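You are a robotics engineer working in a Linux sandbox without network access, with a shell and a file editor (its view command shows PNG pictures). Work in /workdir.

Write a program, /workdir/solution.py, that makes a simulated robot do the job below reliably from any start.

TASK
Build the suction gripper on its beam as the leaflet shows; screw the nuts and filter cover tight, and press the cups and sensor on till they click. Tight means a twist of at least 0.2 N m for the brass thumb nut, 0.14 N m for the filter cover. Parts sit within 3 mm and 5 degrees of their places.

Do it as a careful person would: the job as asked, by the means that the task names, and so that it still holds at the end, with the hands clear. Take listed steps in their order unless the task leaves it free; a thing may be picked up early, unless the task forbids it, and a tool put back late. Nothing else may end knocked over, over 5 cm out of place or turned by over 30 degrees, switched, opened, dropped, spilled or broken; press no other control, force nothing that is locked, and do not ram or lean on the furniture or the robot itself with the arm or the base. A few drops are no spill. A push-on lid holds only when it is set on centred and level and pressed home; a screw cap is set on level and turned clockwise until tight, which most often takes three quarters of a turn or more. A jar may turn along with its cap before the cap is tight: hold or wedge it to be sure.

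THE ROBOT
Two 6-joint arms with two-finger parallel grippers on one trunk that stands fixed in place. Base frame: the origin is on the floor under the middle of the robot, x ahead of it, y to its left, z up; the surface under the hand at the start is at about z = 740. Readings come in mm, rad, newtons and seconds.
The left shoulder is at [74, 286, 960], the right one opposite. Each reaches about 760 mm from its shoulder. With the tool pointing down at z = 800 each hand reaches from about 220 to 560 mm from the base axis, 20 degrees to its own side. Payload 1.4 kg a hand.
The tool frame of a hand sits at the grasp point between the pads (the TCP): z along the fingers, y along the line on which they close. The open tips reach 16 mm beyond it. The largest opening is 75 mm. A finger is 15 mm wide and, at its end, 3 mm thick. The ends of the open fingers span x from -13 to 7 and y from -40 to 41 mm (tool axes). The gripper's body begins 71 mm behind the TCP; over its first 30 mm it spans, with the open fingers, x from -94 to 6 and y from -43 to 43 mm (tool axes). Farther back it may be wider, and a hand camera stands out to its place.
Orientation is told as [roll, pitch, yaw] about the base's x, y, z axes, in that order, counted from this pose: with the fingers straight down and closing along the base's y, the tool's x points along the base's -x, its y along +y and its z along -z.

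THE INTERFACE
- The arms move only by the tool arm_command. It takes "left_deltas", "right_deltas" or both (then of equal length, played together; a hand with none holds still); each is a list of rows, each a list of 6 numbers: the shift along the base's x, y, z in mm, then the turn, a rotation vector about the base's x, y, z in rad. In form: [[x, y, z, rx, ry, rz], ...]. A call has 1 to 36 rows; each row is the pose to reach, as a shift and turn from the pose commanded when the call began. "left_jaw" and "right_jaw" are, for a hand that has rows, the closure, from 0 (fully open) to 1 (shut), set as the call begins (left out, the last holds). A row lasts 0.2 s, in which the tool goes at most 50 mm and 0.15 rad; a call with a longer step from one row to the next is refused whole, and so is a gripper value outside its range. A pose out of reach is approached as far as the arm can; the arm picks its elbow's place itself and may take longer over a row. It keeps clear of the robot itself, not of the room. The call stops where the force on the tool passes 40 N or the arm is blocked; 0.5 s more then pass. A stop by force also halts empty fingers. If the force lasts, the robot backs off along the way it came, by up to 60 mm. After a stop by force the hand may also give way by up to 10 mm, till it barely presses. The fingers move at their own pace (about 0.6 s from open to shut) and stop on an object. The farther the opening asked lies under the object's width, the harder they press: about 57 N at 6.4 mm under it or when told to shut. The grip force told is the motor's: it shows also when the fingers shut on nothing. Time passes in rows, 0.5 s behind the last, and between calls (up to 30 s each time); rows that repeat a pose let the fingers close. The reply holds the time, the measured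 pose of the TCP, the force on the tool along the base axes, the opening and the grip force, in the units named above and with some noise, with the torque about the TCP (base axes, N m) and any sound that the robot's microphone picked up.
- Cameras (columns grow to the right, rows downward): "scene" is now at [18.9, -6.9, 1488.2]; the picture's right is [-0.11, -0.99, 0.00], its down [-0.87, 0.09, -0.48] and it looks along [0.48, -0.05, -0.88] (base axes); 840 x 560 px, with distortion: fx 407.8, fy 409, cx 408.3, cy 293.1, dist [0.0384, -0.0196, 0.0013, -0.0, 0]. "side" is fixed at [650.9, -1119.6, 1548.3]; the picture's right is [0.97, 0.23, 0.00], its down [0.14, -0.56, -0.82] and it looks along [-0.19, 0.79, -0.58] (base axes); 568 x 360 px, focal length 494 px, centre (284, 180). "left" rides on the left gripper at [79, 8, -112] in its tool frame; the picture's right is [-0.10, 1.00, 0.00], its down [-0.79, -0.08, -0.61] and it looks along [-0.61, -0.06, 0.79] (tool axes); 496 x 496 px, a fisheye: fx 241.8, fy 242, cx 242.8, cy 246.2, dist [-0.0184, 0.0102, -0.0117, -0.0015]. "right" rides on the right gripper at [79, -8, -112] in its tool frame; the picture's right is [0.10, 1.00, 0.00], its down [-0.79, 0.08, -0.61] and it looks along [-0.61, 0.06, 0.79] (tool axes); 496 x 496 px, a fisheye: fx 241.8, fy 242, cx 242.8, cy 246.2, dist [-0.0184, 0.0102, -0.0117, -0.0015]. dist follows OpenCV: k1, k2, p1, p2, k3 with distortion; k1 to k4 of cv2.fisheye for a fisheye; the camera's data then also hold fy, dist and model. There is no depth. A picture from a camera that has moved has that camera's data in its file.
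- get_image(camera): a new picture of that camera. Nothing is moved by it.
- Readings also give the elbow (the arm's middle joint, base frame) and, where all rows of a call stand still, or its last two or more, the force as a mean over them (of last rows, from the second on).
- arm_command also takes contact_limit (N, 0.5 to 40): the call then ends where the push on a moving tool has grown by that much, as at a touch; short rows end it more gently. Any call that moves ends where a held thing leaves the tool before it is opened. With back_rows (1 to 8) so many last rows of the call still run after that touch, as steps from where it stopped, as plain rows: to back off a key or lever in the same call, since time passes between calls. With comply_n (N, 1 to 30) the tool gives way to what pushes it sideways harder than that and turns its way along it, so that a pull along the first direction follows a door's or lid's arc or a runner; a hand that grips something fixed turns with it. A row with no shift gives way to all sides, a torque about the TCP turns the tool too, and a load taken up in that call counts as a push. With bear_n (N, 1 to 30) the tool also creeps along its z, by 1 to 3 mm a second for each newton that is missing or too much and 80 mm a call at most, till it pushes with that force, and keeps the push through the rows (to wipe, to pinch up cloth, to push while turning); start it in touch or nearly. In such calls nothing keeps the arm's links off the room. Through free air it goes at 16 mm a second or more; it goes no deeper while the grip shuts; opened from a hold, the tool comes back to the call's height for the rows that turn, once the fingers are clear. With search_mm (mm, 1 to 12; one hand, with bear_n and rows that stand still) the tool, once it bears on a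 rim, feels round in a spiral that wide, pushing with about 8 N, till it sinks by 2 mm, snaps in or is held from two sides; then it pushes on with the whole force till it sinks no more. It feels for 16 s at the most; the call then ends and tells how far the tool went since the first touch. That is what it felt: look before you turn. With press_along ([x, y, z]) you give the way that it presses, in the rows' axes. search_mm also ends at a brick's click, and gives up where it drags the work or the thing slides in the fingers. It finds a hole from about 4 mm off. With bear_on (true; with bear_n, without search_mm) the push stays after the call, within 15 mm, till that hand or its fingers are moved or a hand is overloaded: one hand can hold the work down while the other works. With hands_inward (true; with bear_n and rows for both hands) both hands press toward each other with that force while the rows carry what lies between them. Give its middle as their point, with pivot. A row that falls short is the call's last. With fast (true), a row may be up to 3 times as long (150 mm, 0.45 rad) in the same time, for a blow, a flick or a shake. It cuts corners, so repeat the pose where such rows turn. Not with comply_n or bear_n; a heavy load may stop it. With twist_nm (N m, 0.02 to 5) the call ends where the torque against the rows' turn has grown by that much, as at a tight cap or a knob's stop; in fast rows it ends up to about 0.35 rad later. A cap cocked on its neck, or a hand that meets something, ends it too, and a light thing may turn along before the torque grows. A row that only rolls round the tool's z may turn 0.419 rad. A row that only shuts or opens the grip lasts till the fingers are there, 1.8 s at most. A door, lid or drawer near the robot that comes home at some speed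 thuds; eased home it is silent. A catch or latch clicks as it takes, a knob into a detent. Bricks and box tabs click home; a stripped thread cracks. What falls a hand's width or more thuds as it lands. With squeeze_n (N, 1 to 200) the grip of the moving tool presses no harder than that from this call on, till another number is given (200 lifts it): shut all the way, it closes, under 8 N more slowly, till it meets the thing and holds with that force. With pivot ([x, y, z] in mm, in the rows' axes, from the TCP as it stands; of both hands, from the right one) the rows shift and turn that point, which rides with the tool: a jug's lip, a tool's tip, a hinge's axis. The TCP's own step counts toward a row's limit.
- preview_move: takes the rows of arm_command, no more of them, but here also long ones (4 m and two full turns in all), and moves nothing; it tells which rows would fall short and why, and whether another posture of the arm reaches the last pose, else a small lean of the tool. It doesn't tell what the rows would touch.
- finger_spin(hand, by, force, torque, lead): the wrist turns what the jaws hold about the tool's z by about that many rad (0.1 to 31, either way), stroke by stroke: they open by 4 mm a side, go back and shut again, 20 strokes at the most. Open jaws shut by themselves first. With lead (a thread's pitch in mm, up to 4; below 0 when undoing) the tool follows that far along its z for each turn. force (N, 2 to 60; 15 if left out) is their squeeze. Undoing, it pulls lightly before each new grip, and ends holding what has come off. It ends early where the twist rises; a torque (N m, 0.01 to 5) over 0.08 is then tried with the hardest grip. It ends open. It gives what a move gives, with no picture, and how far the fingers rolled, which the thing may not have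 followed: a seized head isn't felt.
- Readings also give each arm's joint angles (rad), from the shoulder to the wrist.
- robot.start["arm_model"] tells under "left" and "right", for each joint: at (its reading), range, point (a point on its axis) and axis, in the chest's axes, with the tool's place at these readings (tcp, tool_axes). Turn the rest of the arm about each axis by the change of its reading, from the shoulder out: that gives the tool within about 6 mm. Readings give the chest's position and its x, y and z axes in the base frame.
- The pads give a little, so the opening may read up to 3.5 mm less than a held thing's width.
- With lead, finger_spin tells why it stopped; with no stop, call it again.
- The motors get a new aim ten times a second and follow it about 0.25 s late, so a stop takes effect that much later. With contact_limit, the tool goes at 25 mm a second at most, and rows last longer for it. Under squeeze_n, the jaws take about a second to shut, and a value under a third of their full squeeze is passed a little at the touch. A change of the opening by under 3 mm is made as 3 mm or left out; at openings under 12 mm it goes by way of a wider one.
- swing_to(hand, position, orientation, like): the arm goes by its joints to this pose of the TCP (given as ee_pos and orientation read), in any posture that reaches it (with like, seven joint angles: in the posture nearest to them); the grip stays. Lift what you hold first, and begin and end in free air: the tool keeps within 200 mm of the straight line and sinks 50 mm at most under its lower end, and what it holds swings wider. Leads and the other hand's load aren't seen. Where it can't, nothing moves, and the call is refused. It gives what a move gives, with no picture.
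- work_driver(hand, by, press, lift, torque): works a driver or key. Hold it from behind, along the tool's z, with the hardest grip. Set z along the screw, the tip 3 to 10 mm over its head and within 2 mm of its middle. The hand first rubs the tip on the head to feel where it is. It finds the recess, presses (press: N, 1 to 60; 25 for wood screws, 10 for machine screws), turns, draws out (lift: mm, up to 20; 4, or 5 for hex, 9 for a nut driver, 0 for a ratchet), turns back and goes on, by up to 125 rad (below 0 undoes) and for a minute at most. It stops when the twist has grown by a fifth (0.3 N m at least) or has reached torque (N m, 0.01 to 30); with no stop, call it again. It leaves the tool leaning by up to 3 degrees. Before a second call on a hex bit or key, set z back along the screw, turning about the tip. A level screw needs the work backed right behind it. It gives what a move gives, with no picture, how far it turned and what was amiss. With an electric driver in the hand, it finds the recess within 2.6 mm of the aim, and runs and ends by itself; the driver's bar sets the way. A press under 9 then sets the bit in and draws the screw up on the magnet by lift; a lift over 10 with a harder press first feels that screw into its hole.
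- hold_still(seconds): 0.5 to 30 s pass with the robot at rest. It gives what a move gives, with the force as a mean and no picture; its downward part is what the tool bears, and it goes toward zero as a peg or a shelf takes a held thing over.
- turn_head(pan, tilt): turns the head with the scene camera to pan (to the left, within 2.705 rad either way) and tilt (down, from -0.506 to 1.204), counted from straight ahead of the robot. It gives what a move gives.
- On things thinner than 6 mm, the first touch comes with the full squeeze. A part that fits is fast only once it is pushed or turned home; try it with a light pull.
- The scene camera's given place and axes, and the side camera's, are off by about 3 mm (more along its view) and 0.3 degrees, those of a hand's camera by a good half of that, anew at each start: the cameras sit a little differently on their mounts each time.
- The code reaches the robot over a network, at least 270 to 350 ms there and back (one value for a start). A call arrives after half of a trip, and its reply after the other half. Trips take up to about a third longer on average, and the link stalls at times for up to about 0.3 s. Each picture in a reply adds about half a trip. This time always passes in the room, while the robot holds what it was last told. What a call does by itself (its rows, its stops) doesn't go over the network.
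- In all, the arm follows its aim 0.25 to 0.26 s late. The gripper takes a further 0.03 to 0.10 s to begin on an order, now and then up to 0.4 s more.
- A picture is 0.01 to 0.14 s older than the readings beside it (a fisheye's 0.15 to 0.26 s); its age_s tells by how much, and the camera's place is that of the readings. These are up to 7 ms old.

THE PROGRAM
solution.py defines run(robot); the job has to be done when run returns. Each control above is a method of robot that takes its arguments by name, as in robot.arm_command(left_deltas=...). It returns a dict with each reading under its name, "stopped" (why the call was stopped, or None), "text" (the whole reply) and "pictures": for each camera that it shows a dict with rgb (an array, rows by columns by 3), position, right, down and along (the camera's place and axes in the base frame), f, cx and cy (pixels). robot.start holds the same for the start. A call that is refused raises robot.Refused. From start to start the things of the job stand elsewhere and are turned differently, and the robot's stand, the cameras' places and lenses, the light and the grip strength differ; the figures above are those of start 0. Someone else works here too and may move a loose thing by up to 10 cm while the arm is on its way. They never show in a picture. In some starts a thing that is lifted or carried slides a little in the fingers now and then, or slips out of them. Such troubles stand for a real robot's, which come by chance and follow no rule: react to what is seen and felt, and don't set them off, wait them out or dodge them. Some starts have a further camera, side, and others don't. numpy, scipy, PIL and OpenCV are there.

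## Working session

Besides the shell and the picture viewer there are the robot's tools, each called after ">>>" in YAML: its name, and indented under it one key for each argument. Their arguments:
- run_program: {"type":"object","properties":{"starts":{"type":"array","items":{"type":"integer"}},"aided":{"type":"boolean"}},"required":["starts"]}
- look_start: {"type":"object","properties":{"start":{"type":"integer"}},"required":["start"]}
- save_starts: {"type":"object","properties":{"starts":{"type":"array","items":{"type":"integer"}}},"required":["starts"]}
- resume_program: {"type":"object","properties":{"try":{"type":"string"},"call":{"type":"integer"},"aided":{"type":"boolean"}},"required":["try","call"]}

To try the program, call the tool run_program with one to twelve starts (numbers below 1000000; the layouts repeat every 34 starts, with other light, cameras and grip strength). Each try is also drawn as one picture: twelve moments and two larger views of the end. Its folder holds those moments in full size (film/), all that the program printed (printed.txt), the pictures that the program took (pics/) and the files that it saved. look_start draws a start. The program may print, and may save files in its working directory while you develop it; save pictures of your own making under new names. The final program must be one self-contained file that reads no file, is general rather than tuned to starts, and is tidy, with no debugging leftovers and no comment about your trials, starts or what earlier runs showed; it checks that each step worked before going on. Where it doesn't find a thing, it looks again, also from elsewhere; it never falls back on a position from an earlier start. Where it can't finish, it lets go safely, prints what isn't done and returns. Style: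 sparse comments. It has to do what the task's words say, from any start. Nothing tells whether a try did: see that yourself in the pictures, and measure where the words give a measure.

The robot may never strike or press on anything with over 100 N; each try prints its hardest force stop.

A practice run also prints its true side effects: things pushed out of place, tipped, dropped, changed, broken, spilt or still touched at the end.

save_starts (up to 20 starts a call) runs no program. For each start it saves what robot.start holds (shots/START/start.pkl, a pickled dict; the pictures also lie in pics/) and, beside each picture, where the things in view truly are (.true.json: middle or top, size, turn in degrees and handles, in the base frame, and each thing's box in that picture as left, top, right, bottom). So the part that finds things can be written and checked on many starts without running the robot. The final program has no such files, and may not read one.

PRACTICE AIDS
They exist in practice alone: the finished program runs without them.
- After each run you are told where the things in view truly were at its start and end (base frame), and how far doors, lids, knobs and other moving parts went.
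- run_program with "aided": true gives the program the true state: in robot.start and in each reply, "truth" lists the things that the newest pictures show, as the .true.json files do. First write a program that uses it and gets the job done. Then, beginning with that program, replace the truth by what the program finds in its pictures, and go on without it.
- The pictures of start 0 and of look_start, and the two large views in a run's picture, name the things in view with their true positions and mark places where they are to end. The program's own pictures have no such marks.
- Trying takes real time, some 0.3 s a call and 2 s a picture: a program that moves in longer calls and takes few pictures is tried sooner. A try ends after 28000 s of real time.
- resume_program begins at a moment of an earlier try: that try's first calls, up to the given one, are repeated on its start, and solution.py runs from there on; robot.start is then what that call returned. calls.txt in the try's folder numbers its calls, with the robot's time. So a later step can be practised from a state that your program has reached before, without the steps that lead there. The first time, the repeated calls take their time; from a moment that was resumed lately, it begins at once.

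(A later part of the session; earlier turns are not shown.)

```bash
cd /workdir; for f in e14 e15 e16 e17 e18 e19 e20; do echo "### $f"; cat exp/$f.py; done; echo; cat build.py dev/hook.py dev/mock.py dev/sv.py dev/data.py dev/top.py tmp/w1.py
```

```text
### e14
exec(open('/workdir/exp/common.py').read())
def run(robot):
    robot=TAP[0]=Tap(robot);j=setup(robot);save(j)
    a=j.arms['left'];b=nearest(j,'cross arm',(310,76))
    hold=pick2(j,a,b,19,rad(20),22,squeeze_n=200)
    seat=lambda:j.beam.T@pose(rz(np.pi/2),(0,138,BEAM_TOP-BAR_FOOT))
    hold,goal=aim2(j,a,b,hold,seat,STUD_TOP-BEAM_TOP)
    st=probe(j,a,b,hold,goal(0),seat,STUD_TOP-BEAM_TOP,angles=(.2,-.2,.1,0),drop=2.5)
    for dz in(10,0):
        push(a,goal(dz),(a.tool@hold)[:3,3],4,rows=2);st(f'down {dz}');note('yaw',np.degrees(yaw_of(a.tool)-yaw_of(goal(0))))
    press(a,(a.tool@hold)[:3,3],(8,),st)
    a.grip(0);a.grip(40);a.glide(raised(a.tool,30),speed=80,free=False);b.T=seat()
    v=look(j,a,'open');refit(j,v,b,[1,1,3,.02,.02,.05],(5,3,2,2),'placed');note('err',deg(gap(seat(),b.T)),true_of(robot,b))
    parent=b;parent.T=pose(rz(yaw_of(b.T)),seat()[:3,3]);save(j)
    for xy,h,sq,side in(((402,167),14,4,1),((359,77),12,8,-1)):
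        b=nearest(j,'cup',xy)
        hold=pick2(j,a,b,h,rad(20),22,squeeze_n=sq,rows=9)
        s=side*np.sign(parent.T[0,1])
        seat=lambda:pose(None,apply(parent.T,[0,s*NIPPLE_Y,NIPPLE_FOOT]))
        hold,goal=aim2(j,a,b,hold,seat,8,parent)
        j.held=(b,hold,parent,s);save(j)
        try: st=probe(j,a,b,hold,goal(0),seat,8,drop=1.5,offs=((0,0),(-2,0),(2,0)))
        except Trouble: note('no entry');return
        v=look(j,a,'in',(b,hold));snap('in',v,[b,parent],j.parts);note(true_of(robot,b))
        a.grip(0,rows=4,squeeze_n=200);st('hard')
        press(a,(a.tool@hold)[:3,3],(5,8,11,14,17,20,24),st)
        v=look(j,a,'pressed',(b,hold));snap('pressed',v,[b,parent],j.parts)
        a.grip(0);st('relaxed');a.grip(40);b.T=seat()
        v=look(j,a,'open');refit(j,v,b,[1,1,3,.02,.02,1e-4],(5,3,2,2),'cup');note('cup height',b.p-seat()[:3,3],true_of(robot,b))
        a.glide(raised(a.tool,50),speed=80,free=False)
    park(a);save(j)
### e15
exec(open('/workdir/exp/common.py').read())
def run(robot):
    robot=TAP[0]=Tap(robot);j=load(robot,'024_start0/ck209.pkl')
    a=j.arms['left'];r=robot.swing_to(hand='left',position=(np.array(a.reply['left_ee_pos'])+[0,0,30]).tolist(),orientation=list(a.reply['left_orientation']));a.take(r);a.reset_aim(3)
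    a.doubt=a.doubt+np.diag(ERROR_SPREAD*.15)**2
    bx,by=j.beam.p[:2];g=1
    for p,hd,ln in(((bx-120,g*200,960),0,10),((bx-40,by+g*170,890),-g*.9,25),((bx-30,by+g*170,890),g*.6,25),((bx,by+g*60,890),-g*.5,38)):
        a.glide(tool_pose(p,hd,rad(ln)),opening=75);look(j,a,'cal')
    parent=nearest(j,'cross arm',(493,116));parent.T=j.beam.T@pose(rz(np.pi/2),(0,138,BEAM_TOP-BAR_FOOT));save(j)
    b=nearest(j,'cup',(402,167));b.T[2,3]=740
    hold=pick2(j,a,b,12,rad(20),22,squeeze_n=200)
    s=np.sign(parent.T[0,1])
    seat=lambda:pose(None,apply(parent.T,[0,s*NIPPLE_Y,NIPPLE_FOOT]))
    hold,goal=aim2(j,a,b,hold,seat,8,parent)
    j.held=(b,hold,parent,s);save(j)
    T0=goal(0);R=rz(yaw_of(T0))
    def st(tag): note(tag,((a.tool@hold)[:3,3]-seat()[:3,3])@R,'tilt',np.degrees((a.tool@hold)[:2,2]),'F',a.force@R,a.opening)
    for off in(3,2,1,0,-1,-2):
        T=shifted(T0,R@[off+.6,0,9.7]);a.glide(raised(T,1),speed=60)
        a.settle(T,(.3,.3,.8,.02),hold[:3,3],tries=5);note('==',off);st('hover')
        dip(a,(a.tool@hold)[:3,3],4,3);st(' dip')
        v=look(j,a,'on',(b,hold));snap('on',v,[b,parent],j.parts);note(true_of(robot,b),true_of(robot,parent))
        twirl(a,shifted(T0,R@[off,0,7]),(a.tool@hold)[:3,3],1,3,[.2,-.2,0]);st(' twirl')
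        a.glide(raised(a.tool,8),speed=30,free=False)
    v=look(j,a,'end',(b,hold));refit2(j,v,b,cov_ray(v,b.p,.05,1.5,[.1,.1,1e-4]),(5,3,2,2),'held')
### e16
exec(open('/workdir/exp/common.py').read())
def run(robot):
    robot=TAP[0]=Tap(robot);j=load(robot,'028_start0/ck235.pkl')
    a=j.arms['left'];b,hold,parent,s=j.held
    seat=lambda:pose(None,apply(parent.T,[0,s*NIPPLE_Y,NIPPLE_FOOT]))
    T0=pose(rz(az(a,seat()[:3,3])-yaw_of(inv(hold))),seat()[:3,3])@inv(hold);R=rz(yaw_of(T0))
    def st(tag): note(tag,((a.tool@hold)[:3,3]-seat()[:3,3])@R,'tilt',np.degrees((a.tool@hold)[:2,2]),'F',a.force@R,a.opening)
    T=shifted(T0,R@[.6,.6,9.7]);a.settle(T,(.3,.3,.8,.02),hold[:3,3],tries=5);st('hover')
    twirl(a,shifted(T0,R@[0,.6,7]),(a.tool@hold)[:3,3],2.5,3,[.2,-.2,0]);st(' twirl')
    p=(a.tool@hold)[:3,3];c=a.rest_command()
    for F in(6,9,12,15,18,21,24,28):
        r=a.send([c+a.effort(p,[0,0,-F])]*4);st(f'press {F}')
        v=look(j,a,'on',(b,hold));snap('on',v,[b,parent],j.parts);note(true_of(robot,b),true_of(robot,parent))
        if 'sound' in r['text'] or 'click' in r['text']: text(r);break
    for F in(12,6,0): r=a.send([c+a.effort(p,[0,0,-F])]*2);st(f'ease {F}')
    a.grip(0);st('relaxed');a.grip(40);b.T=seat();b.squash=1
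    v=look(j,a,'open');refit(j,v,b,[1,1,3,.02,.02,1e-4],(5,3,2,2),'cup');note('cup height',b.p-seat()[:3,3],true_of(robot,b))
    a.glide(raised(a.tool,50),speed=80,free=False);save(j)
### e17
exec(open('/workdir/exp/common.py').read())
def run(robot):
    robot=TAP[0]=Tap(robot);j=load(robot,'028_start0/ck235.pkl')
    a=j.arms['left'];b,hold,parent,s=j.held
    seat=lambda:pose(None,apply(parent.T,[0,s*NIPPLE_Y,NIPPLE_FOOT]))
    T0=pose(rz(az(a,seat()[:3,3])-yaw_of(inv(hold))),seat()[:3,3])@inv(hold);R=rz(yaw_of(T0))
    def st(tag): note(tag,((a.tool@hold)[:3,3]-seat()[:3,3])@R,'tilt',np.degrees((a.tool@hold)[:2,2]),'F',a.force@R,a.opening,a.reply['left_grip_force'])
    def see(tag):
        v=look(j,a,tag,(b,hold));refit(j,v,parent,[.3,.3,.1,.003,.003,.03],(3,2,2),'parent');snap(tag,v,[b,parent],j.parts);note(true_of(robot,b),true_of(robot,parent));st(tag);return v
    a.grip(20.5,rows=5);st('light');b.squash=(a.opening+.8)/22.8
    v=see('light');refit2(j,v,b,cov_ray(v,b.p,.05,1.5,[.03,.03,1e-4]),(5,3,2,2),'held');hold=inv(a.tool)@b.T
    T0=pose(rz(az(a,seat()[:3,3])-yaw_of(inv(hold))),seat()[:3,3])@inv(hold)
    for k in range(2):
        T0[:3,3]+=seat()[:3,3]-(T0@hold)[:3,3]
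        a.settle(shifted(T0,R@[.4,0,9.2]),(.3,.3,.6,.02),hold[:3,3],tries=6);see('hover')
    twirl(a,shifted(T0,R@[0,0,7]),(a.tool@hold)[:3,3],2.5,2,[.2,-.2,0]);see('twirl')
    j.held=(b,hold,parent,s);save(j)
    a.grip(20.5);a.grip(30);b.squash=1;see('open')
    a.glide(raised(a.tool,10),speed=40,free=False);b.T=seat()
    v=look(j,a,'open');refit(j,v,b,[1,1,5,.05,.05,1e-4],(8,5,3,2,2),'cup');note('cup height',b.p-seat()[:3,3],true_of(robot,b));save(j)
### e18
exec(open('/workdir/exp/common.py').read())
def run(robot):
    robot=TAP[0]=Tap(robot);j=load(robot,'030_start0/ck255.pkl')
    a=j.arms['left'];b,hold,parent,s=j.held
    seat=lambda:pose(None,apply(parent.T,[0,s*NIPPLE_Y,NIPPLE_FOOT]))
    TIP=np.array([2.,0,16]);hd=az(a,b.p);R=rz(hd)
    G=lambda z:tool_pose(b.p+UP*z,hd,rad(20))@pose(None,-TIP)
    def st(tag): note(tag,(apply(a.tool,TIP)-b.p)@R,'F',a.force@R,a.opening)
    a.glide(G(34),speed=60);a.grip(0,rows=4,squeeze_n=10);a.glide(G(22),speed=40);a.settle(G(22),(.8,.8,1,.03),TIP);st('over')
    dip(a,apply(a.tool,TIP),4,3);st('dip')
    p=apply(a.tool,TIP);c=a.rest_command()
    for F in(6,9,12,15,18,21,24,28):
        r=a.send([c+a.effort(p,[0,0,-F])]*3);st(f'press {F}')
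        v=look(j,a,'on');snap('on',v,[b,parent],j.parts);note(true_of(robot,b),true_of(robot,parent))
        if 'sound' in r['text'] or 'click' in r['text']: text(r);break
    for F in(F*.6,F*.3,0): r=a.send([c+a.effort(p,[0,0,-F])]*2);st(f'ease {F}')
    a.glide(raised(a.tool,15),speed=40,free=False);a.glide(raised(a.tool,8),speed=40,opening=50)
    v=look(j,a,'open');refit(j,v,b,[1,1,3,.02,.02,1e-4],(5,3,2,2),'cup');note('cup height',b.p-seat()[:3,3],true_of(robot,b))
    park(a);save(j)
    a=j.arms['right'];a.doubt=a.doubt+np.diag(ERROR_SPREAD*.15)**2
    bx,by=j.beam.p[:2];g=-1
    for p,hd,ln in(((bx-120,g*200,960),0,10),((bx-40,by+g*170,890),-g*.9,25),((bx-30,by+g*170,890),g*.6,25),((bx,by+g*60,890),-g*.5,38)):
        a.glide(tool_pose(p,hd,rad(ln)),opening=75);look(j,a,'cal')
    b=nearest(j,'filter',(0,0));b.T[2,3]=740
    hold=pick2(j,a,b,16,rad(25),16,squeeze_n=15)
    seat=lambda:j.beam.T@pose(None,(0,FILTER_Y,FILTER_SEAT))
    hold,goal=aim2(j,a,b,hold,seat,FILTER_PIN-FILTER_SEAT)
    st=probe(j,a,b,hold,goal(0),seat,FILTER_PIN-FILTER_SEAT,angles=(.15,-.15,0),drop=2.5)
    push(a,goal(0),(a.tool@hold)[:3,3],3,rows=2);st('down')
    press(a,(a.tool@hold)[:3,3],(6,10,14),st);a.grip(0);st('relaxed');a.grip(36);b.T=seat()
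    a.glide(raised(a.tool,30),speed=60,free=False)
    v=look(j,a,'open');refit(j,v,b,[1,1,3,.02,.02,1e-4],(5,3,2,2),'filter');note('height',b.p-seat()[:3,3],true_of(robot,b));save(j)
    b=Body(SHAPES['cover'],pose(None,pickle.load(open('/workdir/tmp/refined.pkl','rb'))[1][-2].p));b.kind='cover';b.T[2,3]=740;j.parts.append(b)
    hold=pick2(j,a,b,24,rad(15),31,squeeze_n=25)
    seat=lambda:j.beam.T@pose(None,(0,FILTER_Y,48.5))
    hold,goal=aim2(j,a,b,hold,seat,30)
    a.settle(goal(31),(.6,.6,1.5,.02),hold[:3,3]);a.glide(goal(9),speed=30)
    j.held=(b,hold);save(j)
    try: st=probe(j,a,b,hold,goal(0),seat,6.3,angles=(.3,0),drop=1.5,offs=((0,0),(-2,0),(2,0)))
    except Trouble as e: note(e)
    v=look(j,a,'on',(b,hold));snap('on',v,[b,j.beam],j.parts);save(j)
### e19
exec(open('/workdir/exp/common.py').read())
def run(robot):
    robot=TAP[0]=Tap(robot);j=load(robot,'031_start0/ck363.pkl')
    a=j.arms['right'];b,hold=j.held
    seat=lambda:j.beam.T@pose(None,(0,FILTER_Y,48.5))
    c=seat()[:3,3];h0=az(a,c)
    def G(h,z): return tool_pose(np.r_[c[:2],z],h,rad(15))@pose(None,-GRIP)
    def see():
        v=look(j,a,'open');refit(j,v,b,[1,1,3,.03,.03,1e-4],(5,3,2,2),'cover');note('cover at',b.p-c,np.degrees(b.T[:2,2]))
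    b.T=a.tool@hold
    T=a.tool;twirl(a,shifted(T,np.r_[(c-b.p)[:2],0]),b.p,1,5,[.3,-.3,.3]);note('twirled',(a.tool@hold)[:3,3]-c,a.force)
    a.grip(0);a.grip(46);see()
    for k in range(8):
        h=yaw_of(a.tool);z=b.p[2]+24
        stroke(a,G(h,z),c,h0+rad(60)-h,46,1);h=yaw_of(a.tool)
        r=stroke(a,G(h,z),c,h0-rad(60)-h,0,5,down=3,squeeze_n=20,twist_nm=.15);note('turned',np.degrees(yaw_of(a.tool)-h),'grip pt',apply(a.tool,GRIP)-c,'F',a.force,a.reply['right_torque'],a.opening,a.reply['right_grip_force'])
        a.grip(0,rows=2);a.grip(46);see()
        if r['stopped']: break
    h=yaw_of(a.tool);z=b.p[2]+24;stroke(a,G(h,z),c,h0+rad(30)-h,46,1)
    save(j)
    a.grip(0,rows=6,squeeze_n=200);T0=a.tool
    for ang in list(range(4,25,4))+[30]:
        cmds,goal,way=a.commands_for([turned(T0,-rad(ang),c)])
        r=a.send(cmds*4);note(ang,'turned',np.degrees(yaw_of(a.tool)-yaw_of(T0)),'F',a.force,r['right_torque'],'about',(np.array(r['right_torque'])+np.cross(a.tool[:3,3]-c,a.force)*1e-3)[2],a.opening)
        if r['stopped'] or r['right_torque'][2]>.55: break
    a.grip(0);a.grip(46);see();a.glide(raised(a.tool,50),speed=80,free=False);save(j)
    # sensor
    s=pickle.load(open('/workdir/tmp/refined.pkl','rb'))[1][-1];b=Body(SHAPES['sensor'],s.T.copy());b.kind='sensor';b.T[2,3]=749;j.parts.append(b)
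    up=b.T[:3,2];hd=np.arctan2(up[1],up[0]);note('lens heading',np.degrees(hd),np.degrees(az(a,b.p)))
    def Gp(): 
        up=b.T[:3,2];return tool_pose(apply(b.T,[0,0,20])+UP*4,np.arctan2(up[1],up[0]),rad(-25))@pose(None,-GRIP)
    note('slack',a.slack(Gp()))
    travel(a,raised(Gp(),45),opening=52);v=look(j,a,'over');refit(j,v,b,[8,8,.01,1e-4,1e-4,.1],(12,8,5,3,2,2),'over')
    a.glide(raised(Gp(),12),speed=80);v=look(j,a,'near');refit(j,v,b,[2,2,.01,1e-4,1e-4,.03],tag='near')
    a.glide(Gp(),speed=50);a.settle(Gp());a.grip(0,rows=6,squeeze_n=30);note('closed',a.opening);hold=inv(a.tool)@b.T;hold[1,3]=0
    a.glide(raised(a.tool,60),speed=80)
    S=pose(rz(hd),(400,-330,740));T=S@pose(ry(rad(0)))@inv(hold)
    T=min((pose(rz(hd+k)@ry(rad(u)),(400,-330,740))@inv(hold) for k in(0,np.pi) for u in(-18,18)),key=lambda T:abs(wrap(yaw_of(T)-hd))*5+abs(T[2,2]+.7))
    P=T@hold;low=apply(P,corners((-9,9),(-17,17),(0,30)))[:,2].min();T=raised(T,740.5-low)
    note('put',T[:3,2],a.slack(T),'cam',apply(T,[95,0,-122]))
    a.glide(raised(T,50));a.glide(raised(T,4),speed=60);v=look(j,a,'held',(b,hold));refit(j,v,b,[1,1,1,.03,.03,.03],(4,3,2,2),'held')
    dip(a,b.p,4,2);note('dip',a.force,(a.tool@hold)[:3,3]);a.grip(0);a.grip(52,rows=4)
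    b.T=pose(rz(yaw_of(a.tool@hold)),np.r_[(a.tool@hold)[:2,3],740])
    a.glide(raised(a.tool,30),speed=60,free=False);v=look(j,a,'open');refit(j,v,b,[6,6,.01,1e-4,1e-4,.1],(12,8,5,3,2,2),'stood');save(j)
### e20
exec(open('/workdir/exp/common.py').read())
def run(robot):
    robot=TAP[0]=Tap(robot)
    j=J();j.robot=robot;j.arms={h:Arm(robot,h) for h in SIDE};j.parts=[]
    sc,j.beam=find_beam(View(robot.start['pictures']['scene']));note('beam',sc,j.beam.p)
    for a in j.arms.values(): s,a.seat=a.seat_camera(View(robot.start['pictures'][a.name]))
    j.arms['left'].glide(tool_pose((270,330,980),0,0.1));bx,by=j.beam.p[:2];n=0
    for h in('right','left'):
        a=j.arms[h];g=-SIDE[h]
        for p,hd,ln in(((bx-150,by+g*170,960),-g*.2,5),((bx-190,by+g*310,940),0,-8),((bx-190,by+g*80,940),-g*.3,-8),((bx-50,by+g*170,880),-g*.9,25),((bx-40,by+g*170,880),g*.6,25),((bx+10,by+g*310,920),0,12),((bx,by+g*90,900),-g*.4,15)):
            while a.slack(tool_pose(p,hd,rad(ln)))<.15 and ln<45: ln+=3
            a.glide(tool_pose(p,hd,rad(ln)));v=look(j,a,f'survey {ln}');snap(f's{n}',v,[j.beam],[]);n+=1
        park(a)
    v=View(robot.get_image(camera='scene')['pictures']['scene']);snap('scene',v,[j.beam],[]);save(j)

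"""build.py            -> dev/prog.py only
   build.py FILE       -> solution.py that loads src + hook + FILE (development only)
   build.py final      -> self-contained solution.py"""
import glob,sys,hashlib
src=''.join(open(f).read() for f in sorted(glob.glob('/workdir/src/*.py')))
mode=sys.argv[1] if len(sys.argv)>1 else None
full=src+open('/workdir/dev/hook.py').read()+(open(mode).read() if mode not in(None,'final') else '')
open('/workdir/dev/prog.py','w').write(full)
if mode=='final': open('/workdir/solution.py','w').write(src)
elif mode:
    f='/workdir/dev/builds/b%s.py'%hashlib.md5(full.encode()).hexdigest()[:8];open(f,'w').write(full)
    open('/workdir/solution.py','w').write(f'''import importlib.util,sys
spec=importlib.util.spec_from_file_location('prog',{f!r});prog=sys.modules['prog']=importlib.util.module_from_spec(spec);spec.loader.exec_module(prog)
run=prog.guarded
''')

# ======== development hook
import pickle,sys,time
np.set_printoptions(precision=2,suppress=True,linewidth=200)
LOG=open('log.txt','a',buffering=1) if os.path.basename(os.getcwd())[:3].isdigit() else sys.stdout
class Tap:
    def __init__(s,robot,n=0):
        s.r=robot;s.start=robot.start;s.Refused=robot.Refused;s.n=n;s.t=0;s.truth=robot.start.get('truth');s.f=open('calls.pkl','wb')
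        pickle.dump(('start',{},dict(robot.start)),s.f)
    def __getattr__(s,name):
        if name.startswith('__'): raise AttributeError(name)
        def call(**kw):
            r=getattr(s.r,name)(**kw);s.n+=1;s.t=r.get('t',s.t);s.truth=r.get('truth',s.truth)
            pickle.dump((name,kw,dict(r)),s.f);s.f.flush()
            extra=[f'{k}={v}' for k,v in r.items() if v is not None and not k.startswith(('left_','right_','chest','head')) and 'joints allow' not in k and k not in('t','text','pictures','truth','stops so far')]
            if extra and name!='get_image': note('   !',*extra)
            return r
        return call
    def __reduce__(s): return (int,())
TAP=[None]
def note(*a):
    t=TAP[0];print(f'{t.n:4d} {t.t:6.1f}' if t else '',*[np.round(x,2) if isinstance(x,(float,np.ndarray)) else x for x in a],file=LOG)
def overlay(view,bodies,others=(),k=2):
    im=cv2.resize((255*np.clip(view.image[:,:,::-1]/255.,0,1)**.9).astype(np.uint8),None,fx=k,fy=k,interpolation=cv2.INTER_CUBIC)
    for b in bodies:
        P,G,g,w=view.outline(b,list(bodies)+list(others))
        if not len(P): continue
        uv,n=view.lens.across(inv(view.C),P,G);d,q=match(view.image,uv,n,g,2.5)
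        for u,a,c in zip(uv,d,q): cv2.circle(im,tuple(np.round(k*(u+.5)-.5).astype(int)),1 if k>2 else 0,(0,255,0) if c>0 and abs(a)<.7 else (0,255,255) if c>0 else (0,0,255),-1)
    return im[::-1,::-1].copy() if view.lens.fisheye else im
def snap(tag,view,bodies=(),others=()):
    os.makedirs('v',exist_ok=True);im=view.image;view.image=np.clip(im,0,400).astype(np.float16)
    pickle.dump((view,[b.T for b in bodies],[(b.shape,b.squash) for b in bodies],[Body(b.shape,b.T,b.squash) for b in others]),open(f'v/{TAP[0].n:04d}_{tag.replace(" ","_")}.pkl','wb'));view.image=im
def deg(x): return np.r_[x[:3],np.degrees(x[3:])]
def guarded(robot):
    import traceback
    try: run(robot)
    except Exception as e:
        traceback.print_exc(file=LOG);print('EXC',repr(e)[:200])
"""Offline stand-in: perfect tracking up to a dead band, drawn pictures, no contact."""
import sys,os,json,glob,pickle;sys.path.insert(0,'/workdir/dev')
import prog;from prog import *
NAMES={'blue cross arm':'cross arm','white filter element':'filter','brass thumb nut':'nut','red suction cup':'cup'}
def truth(s):
    T={}
    for f in glob.glob(f'/workdir/shots/{s}/pics/*.true.json'):
        for t in json.load(open(f))['things']: T[(t['name'],tuple(t['centre']))]=t
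    return list(T.values())
class Mock:
    class Refused(Exception): pass
    def __init__(s,n):
        s.start=pickle.load(open(f'/workdir/shots/{n}/start.pkl','rb'));s.start['truth']=truth(n);s.t=0
        s.q={h:np.delete(s.start[h+'_joint angles'],2) for h in SIDE};s.aim={h:forward(h,s.q[h]) for h in SIDE};s.open={h:75 for h in SIDE}
        s.bodies=[Body(BEAM,pose(None,[*pickle.load(open('/workdir/tmp/beams.pkl','rb'))[n][:2,3],740]))]+[Body(SHAPES[NAMES[t['name']]],pose(rz(rad(t['yaw'])),[*t['centre'][:2],t['foot_top_z'][0]])) for t in s.start['truth']]
        s.seat={h:Arm(s,h).seat_camera(View(s.start['pictures'][h]))[1] for h in SIDE}
    def reply(s):
        r=dict(t=s.t,stopped=None,text='')
        for h in SIDE: r.update({h+'_joint angles':np.insert(s.q[h],2,0).round(3).tolist(),h+'_opening':s.open[h],h+'_contact_force':[0,0,0],h+'_torque':[0,0,0],h+'_grip_force':0})
        return r
    def arm_command(s,**kw):
        for h in SIDE:
            if h+'_deltas' not in kw: continue
            last=s.aim[h];assert 1<=len(kw[h+'_deltas'])<=36
            for row in kw[h+'_deltas']:
                T=twist(np.array(row),s.aim[h][:3,3])@s.aim[h];g=gap(last,T);last=T;k=3 if kw.get('fast') else 1
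                if norm(g[:3])>50*k or norm(g[3:])>.15*k: raise s.Refused('step')
                band,sag=Arm.friction(type('A',(),dict(name=h)),s.q[h]);c=inverse(h,T)-sag
                s.q[h]=s.q[h]+(np.clip(s.q[h],c-band*1.55,c+band*1.55)-s.q[h])*PULSE_GAIN if k==3 else np.clip(s.q[h],c-band,c+band);s.t+=.2
            s.aim[h]=last
            if h+'_jaw' in kw: s.open[h]=max(75*(1-kw[h+'_jaw']),15)
        s.t+=.8;return s.reply()
    def hold_still(s,seconds): return s.reply()
    def get_image(s,camera):
        p=dict(s.start['pictures'][camera])
        if camera in SIDE:
            C=forward(camera,s.q[camera]+FLEX*gravity(camera,s.q[camera]))@s.seat[camera];L=Lens(p)
            g=np.stack(np.meshgrid(np.arange(496),np.arange(496)),-1).reshape(-1,2)
            if not hasattr(s,'D'): s.D=L.rays(g)
            p['rgb']=cv2.GaussianBlur(cast(s.bodies,C[:3,3],s.D@C[:3,:3].T)[1].reshape(496,496,3),(0,0),.7).astype(np.uint8)
        return dict(pictures={camera:p})
if __name__=='__main__':
    os.makedirs('/workdir/tmp/mock',exist_ok=True);os.chdir('/workdir/tmp/mock');run(Mock(int(sys.argv[1])))
"""sv.py RUN "glob,glob" [k] [cols] [crop around first body, px] : overlays of saved views -> tmp/a.png"""
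import sys,glob;sys.path.insert(0,'/workdir/dev')
from prog import *
from show import sheet
k=float(sys.argv[3]) if len(sys.argv)>3 else 2;cols=int(sys.argv[4]) if len(sys.argv)>4 else 3;crop=int(sys.argv[5]) if len(sys.argv)>5 else 0
ims=[]
for f in sorted(sum((glob.glob(f'/workdir/runs/{sys.argv[1]}/v/{g}.pkl') for g in sys.argv[2].split(',')),[])):
    v,Ts,shapes,others=pickle.load(open(f,'rb'));v.image=v.image.astype(np.float32);B=[Body(s[0],T,s[1]) if isinstance(s,tuple) else Body(s,T) for s,T in zip(shapes,Ts)]
    im=overlay(v,B if len(sys.argv)<7 else [],[o for o in others if all(norm(o.p-b.p)>1e-6 for b in B)],k)
    if crop:
        u=v.project(apply(B[0].T,B[0].shape.centre));u=(v.lens.size-1-u if v.lens.fisheye else u)
        im=cv2.getRectSubPix(im,(int(2*crop*k),int(2*crop*k)),tuple(float(x) for x in k*u))
    cv2.putText(im,f.split('/')[-1][:-4],(5,18),0,.6,(0,255,255),2);ims.append(im)
cv2.imwrite('/workdir/tmp/a.png',sheet(ims,cols))
import sys,glob;sys.path.insert(0,'/workdir/dev')
from prog import *
from show import sheet
def views_of(run,pat='*_s[0-9]*'):
    V=[]
    for f in sorted(glob.glob(f'/workdir/runs/{run}/v/{pat}.pkl')):
        v,Ts,shapes,others=pickle.load(open(f,'rb'));v.image=v.image.astype(np.float32);v.name=f.split('/')[-1][:-4];V.append(v)
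    for v in V: v.balance(Ts[-1][:3,3])
    return V,Body(BEAM,Ts[-1])
def truth_of(run):
    T={};f=open(f'/workdir/runs/{run}/calls.pkl','rb')
    while True:
        try: n,kw,r=pickle.load(f)
        except EOFError: break
        for t in r.get('truth') or []: T[(t['name'],tuple(t['centre']))]=t
    return list(T.values())
def bgr(im): return np.clip(im,0,255).astype(np.uint8)[:,:,::-1].copy()
BAD={('033_start4',0),('033_start7',0),('033_start2',13)}
def good(run):
    V,b=views_of(run);return [v for i,v in enumerate(V) if (run,i) not in BAD],b
import sys;sys.path.insert(0,'/workdir/dev')
from prog import *
from show import sheet
ims=[];k=float(sys.argv[2])
for n in eval(sys.argv[1]):
    s=pickle.load(open(f'/workdir/shots/{n}/start.pkl','rb'));v=View(s['pictures']['scene'])
    X,Y=np.meshgrid(np.arange(900,150,-k),np.arange(560,-600,-k),indexing='ij')
    P=np.stack([X,Y,0*X+741],-1);im=np.clip(sample(v.image,v.project(P)),0,255).astype(np.uint8)[:,:,::-1].copy()
    im[~v.shows(P)]=0
    for x in range(200,901,100): cv2.line(im,(0,int((900-x)/k)),(8,int((900-x)/k)),(0,255,255));cv2.putText(im,str(x),(9,int((900-x)/k)+3),0,.3,(0,255,255))
    for y in range(-500,501,100): cv2.putText(im,str(y),(int((560-y)/k)-8,im.shape[0]-4),0,.3,(0,255,255))
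    cv2.putText(im,str(n),(40,22),0,.7,(0,0,255),2);ims.append(im)
cv2.imwrite('/workdir/tmp/a.png',sheet(ims,int(sys.argv[3])))
import sys;sys.path.insert(0,'/workdir/dev')
from data import *
ims=[]
for s in eval(sys.argv[1]):
    run=f'033_start{s}';V,beam=good(run);w=World(beam);t=time.time();w.map_table(V);t1=time.time()
    print(s,'leaflet',[(b.p-beam.p,np.degrees(yaw_of(b.T))) for b in w.leaflet],'plates',[(b.p[:2]-beam.p[:2],round(np.degrees(yaw_of(b.T)))) for b in w.plates],GRID[w.top].min(0)-beam.p[:2],GRID[w.top].max(0)-beam.p[:2])
    w.search(V);print('time',t1-t,time.time()-t1,{k:w.missing(k) for k in NEEDED})
    T=truth_of(run);E=[]
    for p in w.loose:
        t=min(T,key=lambda t:norm(t['centre'][:2]-p.centre[:2]));e=p.centre-t['centre']
        if norm(e)<25:
            E.append(e)
            if abs(np.degrees(tilt_of(p.T))-t['tilt'])>3: print('TILT',p.kind,t['tilt'],np.degrees(tilt_of(p.T)))
    print('err',np.mean(E,0),np.abs(E-np.mean(E,0)).max(0),len(E))
    pickle.dump(w,open(f'/workdir/tmp/world{s}.pkl','wb'))
```

View /workdir/start0/pics/000_scene.png

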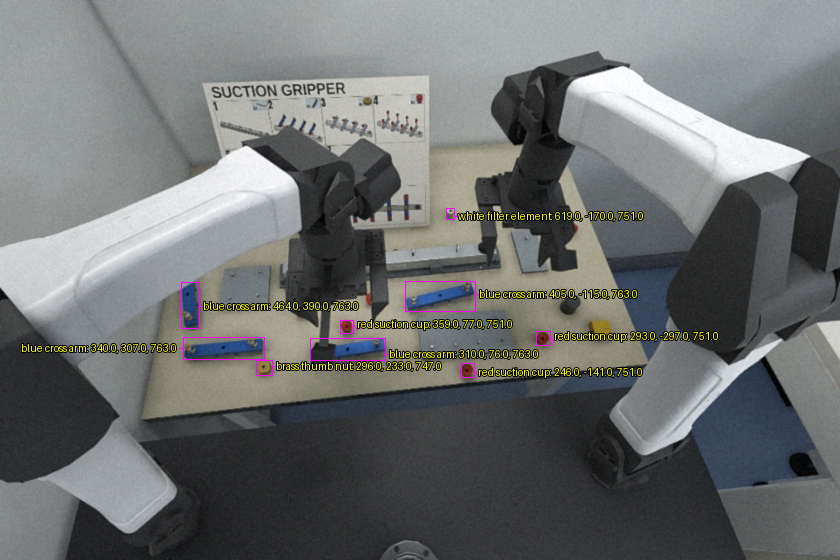

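```bash
cd /workdir; for f in e10 e11 e12 e13; do echo "### $f"; cat exp/$f.py; done; ls runs; cat runs/032_start0/log.txt | cut -c1-220
```

```text
### e10
exec(open('/workdir/exp/common.py').read())
def run(robot):
    robot=TAP[0]=Tap(robot);j=load(robot,'017_start0/ck100.pkl')
    a=j.arms['left'];b,hold=j.held
    seat=lambda:j.beam.T@pose(None,(0,138,BEAM_TOP+12))
    v=look(j,a,'aim',(b,hold));refit(j,v,b,[1,1,1,.02,.02,1e-4],(4,3,2,2),'held');hold=inv(a.tool)@b.T
    hd=yaw_of(a.tool);R=rz(hd);T0=pose(rz(hd-yaw_of(inv(hold))),seat()[:3,3])@inv(hold)
    def st(tag): note(tag,((a.tool@hold)[:3,3]-seat()[:3,3])@R,'tilt',np.degrees((a.tool@hold)[:2,2]),'F',a.force@R)
    for F in(3,5):
      for off in((-2.5,.4),(-1.5,.4),(-.5,.4),(.5,.4),(-3.5,.4),(-4.5,.4),(-2.5,1.6),(-2.5,-.8),(-2.5,2.6),(-2.5,-1.8)):
        T=shifted(T0,R@[off[0]+.4,off[1],14.7]);a.glide(raised(T,1),speed=60)
        a.settle(T,(.3,.3,.8,.02),hold[:3,3],tries=5);note('== ',F,off);st('hover')
        twirl(a,shifted(T0,R@[off[0],off[1],13]),(a.tool@hold)[:3,3],2,F,[.3,0,.35,.15]);st(' twirl')
        a.glide(raised(a.tool,T[2,3]+6-a.tool[2,3]),speed=30,free=False)
    v=look(j,a,'aim',(b,hold));refit(j,v,b,[2,2,2,.1,.1,1e-4],(6,4,3,2,2),'held')
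### e11
exec(open('/workdir/exp/common.py').read())
def run(robot):
    robot=TAP[0]=Tap(robot);j=load(robot,'022_start0/ck191.pkl')
    a=j.arms['left'];b,hold=j.held
    seat=lambda:j.beam.T@pose(None,(0,138,BEAM_TOP+12))
    c=seat()[:3,3];h0=az(a,c)
    def G(h,z): return tool_pose(np.r_[c[:2],z],h,rad(15))@pose(None,-GRIP)
    z=c[2]+13
    for k in range(14):
        h=yaw_of(a.tool)
        r=stroke(a,G(h,z),c,h0-rad(60)-h,0,5,squeeze_n=20,twist_nm=.15);note('turned',np.degrees(yaw_of(a.tool)-h),'grip pt',apply(a.tool,GRIP)-c,'F',a.force,a.reply['left_torque'],a.opening,a.reply['left_grip_force'])
        stop=r['stopped'];h=yaw_of(a.tool)
        if stop and k>3: break
        z-=.3
        stroke(a,G(h,z),c,h0+rad(60)-h,38,3);note('back',apply(a.tool,GRIP)-c,a.opening)
    a.grip(38);v=look(j,a,'open');b.T=seat();refit(j,v,b,[.3,.3,3,.002,.002,1e-4],(5,3,2,2),'nut');note('nut height',b.p-c)
    h=yaw_of(a.tool);stroke(a,G(h,z),c,h0+rad(30)-h,38,1)
    save(j)
    a.grip(0,rows=6,squeeze_n=200);T0=a.tool
    for ang in list(range(3,25,3))+[30,36,45]:
        cmds,goal,way=a.commands_for([turned(T0,-rad(ang),c)])
        r=a.send(cmds*4);note(ang,'turned',np.degrees(yaw_of(a.tool)-yaw_of(T0)),'F',a.force,r['left_torque'],'about nut',(np.array(r['left_torque'])+np.cross(a.tool[:3,3]-c,a.force)*1e-3)[2],a.opening)
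        if r['stopped']: break
    a.grip(0);a.grip(38)
### e12
exec(open('/workdir/exp/common.py').read())
def run(robot):
    robot=TAP[0]=Tap(robot);j=load(robot,'024_start0/ck209.pkl')
    a=j.arms['left'];a.glide(raised(a.tool,60),speed=80)
    parent=nearest(j,'cross arm',(493,116))
    for xy,h,sq,side in(((402,167),14,25,1),((359,77),12,200,-1)):
        b=nearest(j,'cup',xy)
        hold=pick(j,a,b,h,rad(20),22,squeeze_n=sq)
        s=side*np.sign(parent.T[0,1])
        seat=lambda:pose(None,apply(parent.T,[0,s*NIPPLE_Y,38]))
        hold,goal=aim(j,a,b,hold,seat,9,parent,n=2)
        st=probe(j,a,b,hold,goal(0),seat,9,drop=2)
        v=look(j,a,'in',(b,hold));snap('in',v,[b,parent],j.parts)
        press(a,(a.tool@hold)[:3,3],(5,8,11,14,17,20,24,28),st)
        v=look(j,a,'pressed',(b,hold));snap('pressed',v,[b,parent],j.parts)
        a.grip(0);st('relaxed');a.grip(40);b.T=seat()
        v=look(j,a,'open');refit(j,v,b,[1,1,3,.02,.02,1e-4],(5,3,2,2),'cup');note('cup height',b.p-seat()[:3,3])
        a.glide(raised(a.tool,50),speed=80,free=False)
    park(a);save(j)
### e13
exec(open('/workdir/exp/common.py').read())
def run(robot):
    robot=TAP[0]=Tap(robot);j=setup(robot);save(j)
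    sv=View(robot.start['pictures']['scene'])
    def add(kind,uv,z):
        b=Body(SHAPES[kind],pose(None,np.r_[sv.on_level(np.array(uv,float),z)[:2],740]));b.kind=kind;j.parts.append(b);return b
    cover=add('cover',(568,303),765);sensor=add('sensor',(600,326),755)
    spot=lambda y:Body(BEAM,j.beam.T@pose(None,(0,y,50)))
    jobs=[('right',cover,'cover',45),('right',sensor,'sensor',30),('right',nearest(j,'filter',(0,0)),'filter',30),('right',nearest(j,'cross arm',(405,-115)),'arm',50),('right',spot(-198),'seat',25),
          ('left',spot(198),'pins',15),('left',nearest(j,'cup',(402,167)),'cup',25),('left',nearest(j,'cross arm',(340,307)),'arm2',50),('left',nearest(j,'nut',(296,233)),'nut',20)]
    last=None
    for h,b,tag,up in jobs:
        a=j.arms[h]
        if last and last is not a: park(last)
        last=a;n=0
        for dh,ln,back in((0,15,0),(70,25,0),(-70,25,0),(35,45,0),(-35,45,0),(110,20,0),(-110,20,0),(0,-10,0),(0,38,0),(0,50,0)):
            T=tool_pose(b.p+UP*(up+20),az(a,b.p)+rad(dh),rad(ln))
            cam=apply(T,[95,0,-122])
            if a.slack(T)<.08 or a.slack(raised(T,50))<.05 or (cam[0]<195 and cam[2]<910) or cam[2]<825: continue
            try: travel(a,T,z=T[2,3]+40,opening=75)
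            except Trouble as e: note(e);continue
            v=look(j,a,tag);snap(f'{tag}_{n}',v,[b if b.shape is not BEAM else j.beam],[j.beam]+j.parts);n+=1
            if n==6: break
    park(a)
002_start1
004_start0
005_start0
006_start0
007_start1
007_start12
007_start3
007_start4
008_start0
008_start1
008_start2
008_start3
009_start0
010_start0
011_start0
012_start0
013_start0
014_start0
015_start0
016_start0
017_start0
018_start0
019_start0
020_start0
021_start0
022_start0
023_start0
024_start0
025_start0
026_start0
027_start0
028_start0
029_start0
030_start0
031_start0
032_start0
033_start1
033_start11
033_start16
033_start2
033_start4
033_start7
 364  806.6 twirled [-0.31 -1.32  5.93] [-0.8 -1.4  1.1]
 367  809.5 open right 0.66 [-0.04  0.32  0.14 -0.07 -0.02  0.18]
 367  809.5    cover cover 0.57 112 [-0.15  0.31 -2.98 -0.45  0.04  0.  ] sd [0.63 0.44 0.7  1.02 1.3  0.01] at [ 492.9  -218.34  795.93]
 367  809.5 cover at [-0.76 -0.62  7.43] [0.81 0.58]
 369  819.6 turned -119.24 grip pt [ 0.49 -1.09 30.98] F [-2.5 -0.6  0. ] [0.09, -0.14, 0.06] 29.2 16.6
 372  822.3 open right 0.76 [ 0.35  0.62  0.    0.02 -0.11  0.13]
 372  822.3    cover cover 0.77 115 [ 0.2   0.5  -3.33  0.23 -0.51  0.  ] sd [0.57 0.54 0.6  1.17 1.15 0.01] at [ 493.1  -217.84  792.61]
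 372  822.3 cover at [-0.57 -0.12  4.11] [0.3  0.35]
 374  835.4 turned -119.3 grip pt [ 1.38 -0.08 28.01] F [-0.9 -1.2 -0.3] [0.07, -0.13, 0.05] 29.2 16.3
 377  838.3 open right 0.73 [-0.4  -0.1  -0.62 -0.01  0.05 -0.05]
 377  838.3    cover cover 0.77 115 [ 0.33  0.25 -0.49  0.08  0.01 -0.  ] sd [0.55 0.53 0.57 1.15 1.13 0.01] at [ 493.42 -217.58  792.12]
 377  838.3 cover at [-0.24  0.14  3.62] [0.31 0.27]
 379  852.6 turned -119.22 grip pt [-0.08 -0.65 26.81] F [ 1.5 -0.9 -0.4] [0.02, 0.08, 0.03] 29.1 17.3
 382  855.3 open right 0.71 [ 0.94  0.02  0.7   0.04 -0.25 -0.07]
 382  855.3    cover cover 0.77 116 [ 0.13 -0.11 -1.08  0.26 -0.1   0.  ] sd [0.57 0.52 0.59 1.19 1.15 0.01] at [ 493.55 -217.7   791.03]
 382  855.3 cover at [-0.11  0.02  2.53] [0.22 0.01]
 384  867.3 turned -119.04 grip pt [ 0.63 -0.73 25.89] F [-0.2 -0.5  0. ] [0.05, -0.15, 0.07] 30.4 17.0
 387  870.0 open right 0.7 [ 0.27  0.33 -0.16  0.02 -0.09  0.02]
 387  870.0    cover cover 0.75 119 [ 0.05 -0.2  -0.38  0.22  0.09 -0.  ] sd [0.55 0.52 0.57 1.17 1.15 0.01] at [ 493.6  -217.89  790.66]
 387  870.0 cover at [-0.06 -0.17  2.16] [ 0.31 -0.22]
 389  882.7 turned -118.93 grip pt [ 0.78 -0.33 25.44] F [ 0.4 -0.1  1.8] [0.05, -0.11, 0.03] 28.9 16.5
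 392  885.4 open right 0.7 [ 0.08  0.21  0.11  0.04 -0.07 -0.04]
 392  885.4    cover cover 0.72 121 [ 0.25 -0.01 -1.01  0.1   0.16 -0.  ] sd [0.56 0.54 0.58 1.16 1.14 0.01] at [ 493.85 -217.9   789.65]
 392  885.4 cover at [ 0.18 -0.18  1.15] [ 0.46 -0.31]
 394  898.1 turned -119.01 grip pt [-0.01 -0.19 24.24] F [-0.9 -1.   1.2] [-0.01, 0.0, 0.05] 29.2 16.1
 397  900.8 open right 0.69 [ 0.22 -0.01 -0.01  0.   -0.07 -0.03]
 397  900.8    cover cover 0.71 127 [-0.13 -0.   -0.08 -0.12 -0.01  0.  ] sd [0.55 0.52 0.56 1.12 1.14 0.01] at [ 493.71 -217.9   789.57]
 397  900.8 cover at [ 0.05 -0.18  1.07] [ 0.46 -0.2 ]
 399  913.4 turned -118.84 grip pt [-0.06  1.41 25.76] F [ 1.8 -0.3  1.3] [0.03, -0.09, 0.04] 29.2 16.0
 402  916.1 open right 0.71 [ 0.07  0.21 -0.19  0.04 -0.05 -0.04]
 402  916.1    cover cover 0.72 128 [ 0.    0.06 -0.38 -0.05 -0.13 -0.  ] sd [0.55 0.53 0.57 1.15 1.13 0.01] at [ 493.72 -217.84  789.19]
 402  916.1 cover at [ 0.05 -0.12  0.69] [ 0.33 -0.14]
 404  929.2 turned -118.86 grip pt [-0.75 -0.32 24.29] F [-1.4 -0.7 -0.5] [-0.05, 0.1, 0.11] 29.2 16.4
 407  932.1 open right 0.7 [ 0.89  0.21  0.6   0.06 -0.23 -0.07]
 407  932.1    cover cover 0.72 127 [-0.13 -0.05 -0.65 -0.21  0.14  0.  ] sd [0.56 0.52 0.57 1.15 1.16 0.01] at [ 493.59 -217.88  788.54]
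 407  932.1 cover at [-0.08 -0.16  0.04] [0.47 0.07]
 408  936.7 checkpoint
 410  940.4 4 turned -4.09 F [ 3.87  0.59 -0.3 ] [-0.01, -0.01, 0.07] about 0.07 29.1
 411  942.1 8 turned -7.89 F [ 4.28  0.96 -0.11] [-0.02, 0.14, 0.06] about 0.06 29.1
 412  943.7 12 turned -12.37 F [ 1.12 -0.34  3.97] [0.07, 0.13, 0.07] about 0.07 29.1
 413  945.4 16 turned -16.44 F [ 1.3  -0.5   1.75] [0.04, 0.06, 0.1] about 0.1 29.1
 414  947.0 20 turned -20.11 F [2.84 0.15 1.67] [0.01, 0.12, 0.09] about 0.09 29.1
 415  948.7 24 turned -24.13 F [3.61 0.3  1.7 ] [0.05, 0.2, 0.08] about 0.08 29.1
 416  950.3 30 turned -30.21 F [ 3.31 -0.72  1.21] [0.28, 0.29, 0.07] about 0.07 29.1
 419  953.2 open right 0.72 [ 0.32 -0.64 -0.1  -0.02 -0.05 -0.22]
 419  953.2    cover cover 0.81 128 [ 0.14 -0.07  0.11  0.01  0.13 -0.  ] sd [0.68 0.31 0.53 0.71 1.39 0.01] at [ 493.73 -217.95  788.65]
 419  953.2 cover at [ 0.07 -0.23  0.15] [0.6  0.05]
 420  956.5 checkpoint
 420  956.5 lens heading -2.76 -26.64
 420  956.5 slack 0.54
 422  960.7 over right 0.53 [ 1.72  0.13  0.44  0.14 -0.44 -0.23]
 422  960.7    over sensor 0.76 52 [-1.71  2.7   0.   -0.   -0.    0.08] sd [0.31 0.45 0.01 0.01 0.01 1.28] at [ 288.53 -412.82  749.  ]
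 424  963.5 near right 0.84 [ 1.22 -0.25  0.23 -0.05 -0.24 -0.08]
 424  963.5    near sensor 0.6 52 [-1.64 -1.36  0.    0.   -0.   -0.17] sd [0.3  0.41 0.01 0.01 0.01 1.06] at [ 286.89 -414.18  749.  ]
 427  969.7 closed 33.3
 428  972.4 put [ 0.73 -0.03 -0.68] 0.33 cam [ 242.66 -322.96  783.2 ]
 431  979.5 held right 0.65 [ 0.02  0.9   0.31  0.34 -0.02  0.07]
 431  979.5    held sensor 0.71 60 [ 0.32  0.11  1.56 -0.06 -0.04 -0.02] sd [0.82 0.41 0.27 0.93 1.15 1.62] at [ 397.97 -328.48  747.9 ]
 432  982.1 dip [-1.12 -0.49  4.47] [ 393.69 -327.57  741.17]
 436  987.7 open right 0.77 [ 0.81 -0.07  0.61  0.14 -0.15 -0.09]
 436  987.7    stood sensor 0.47 148 [ 1.14 -0.25  0.   -0.    0.    1.09] sd [0.52 0.24 0.01 0.01 0.01 2.14] at [ 395.67 -327.23  740.  ]
 436  987.7 checkpoint
```

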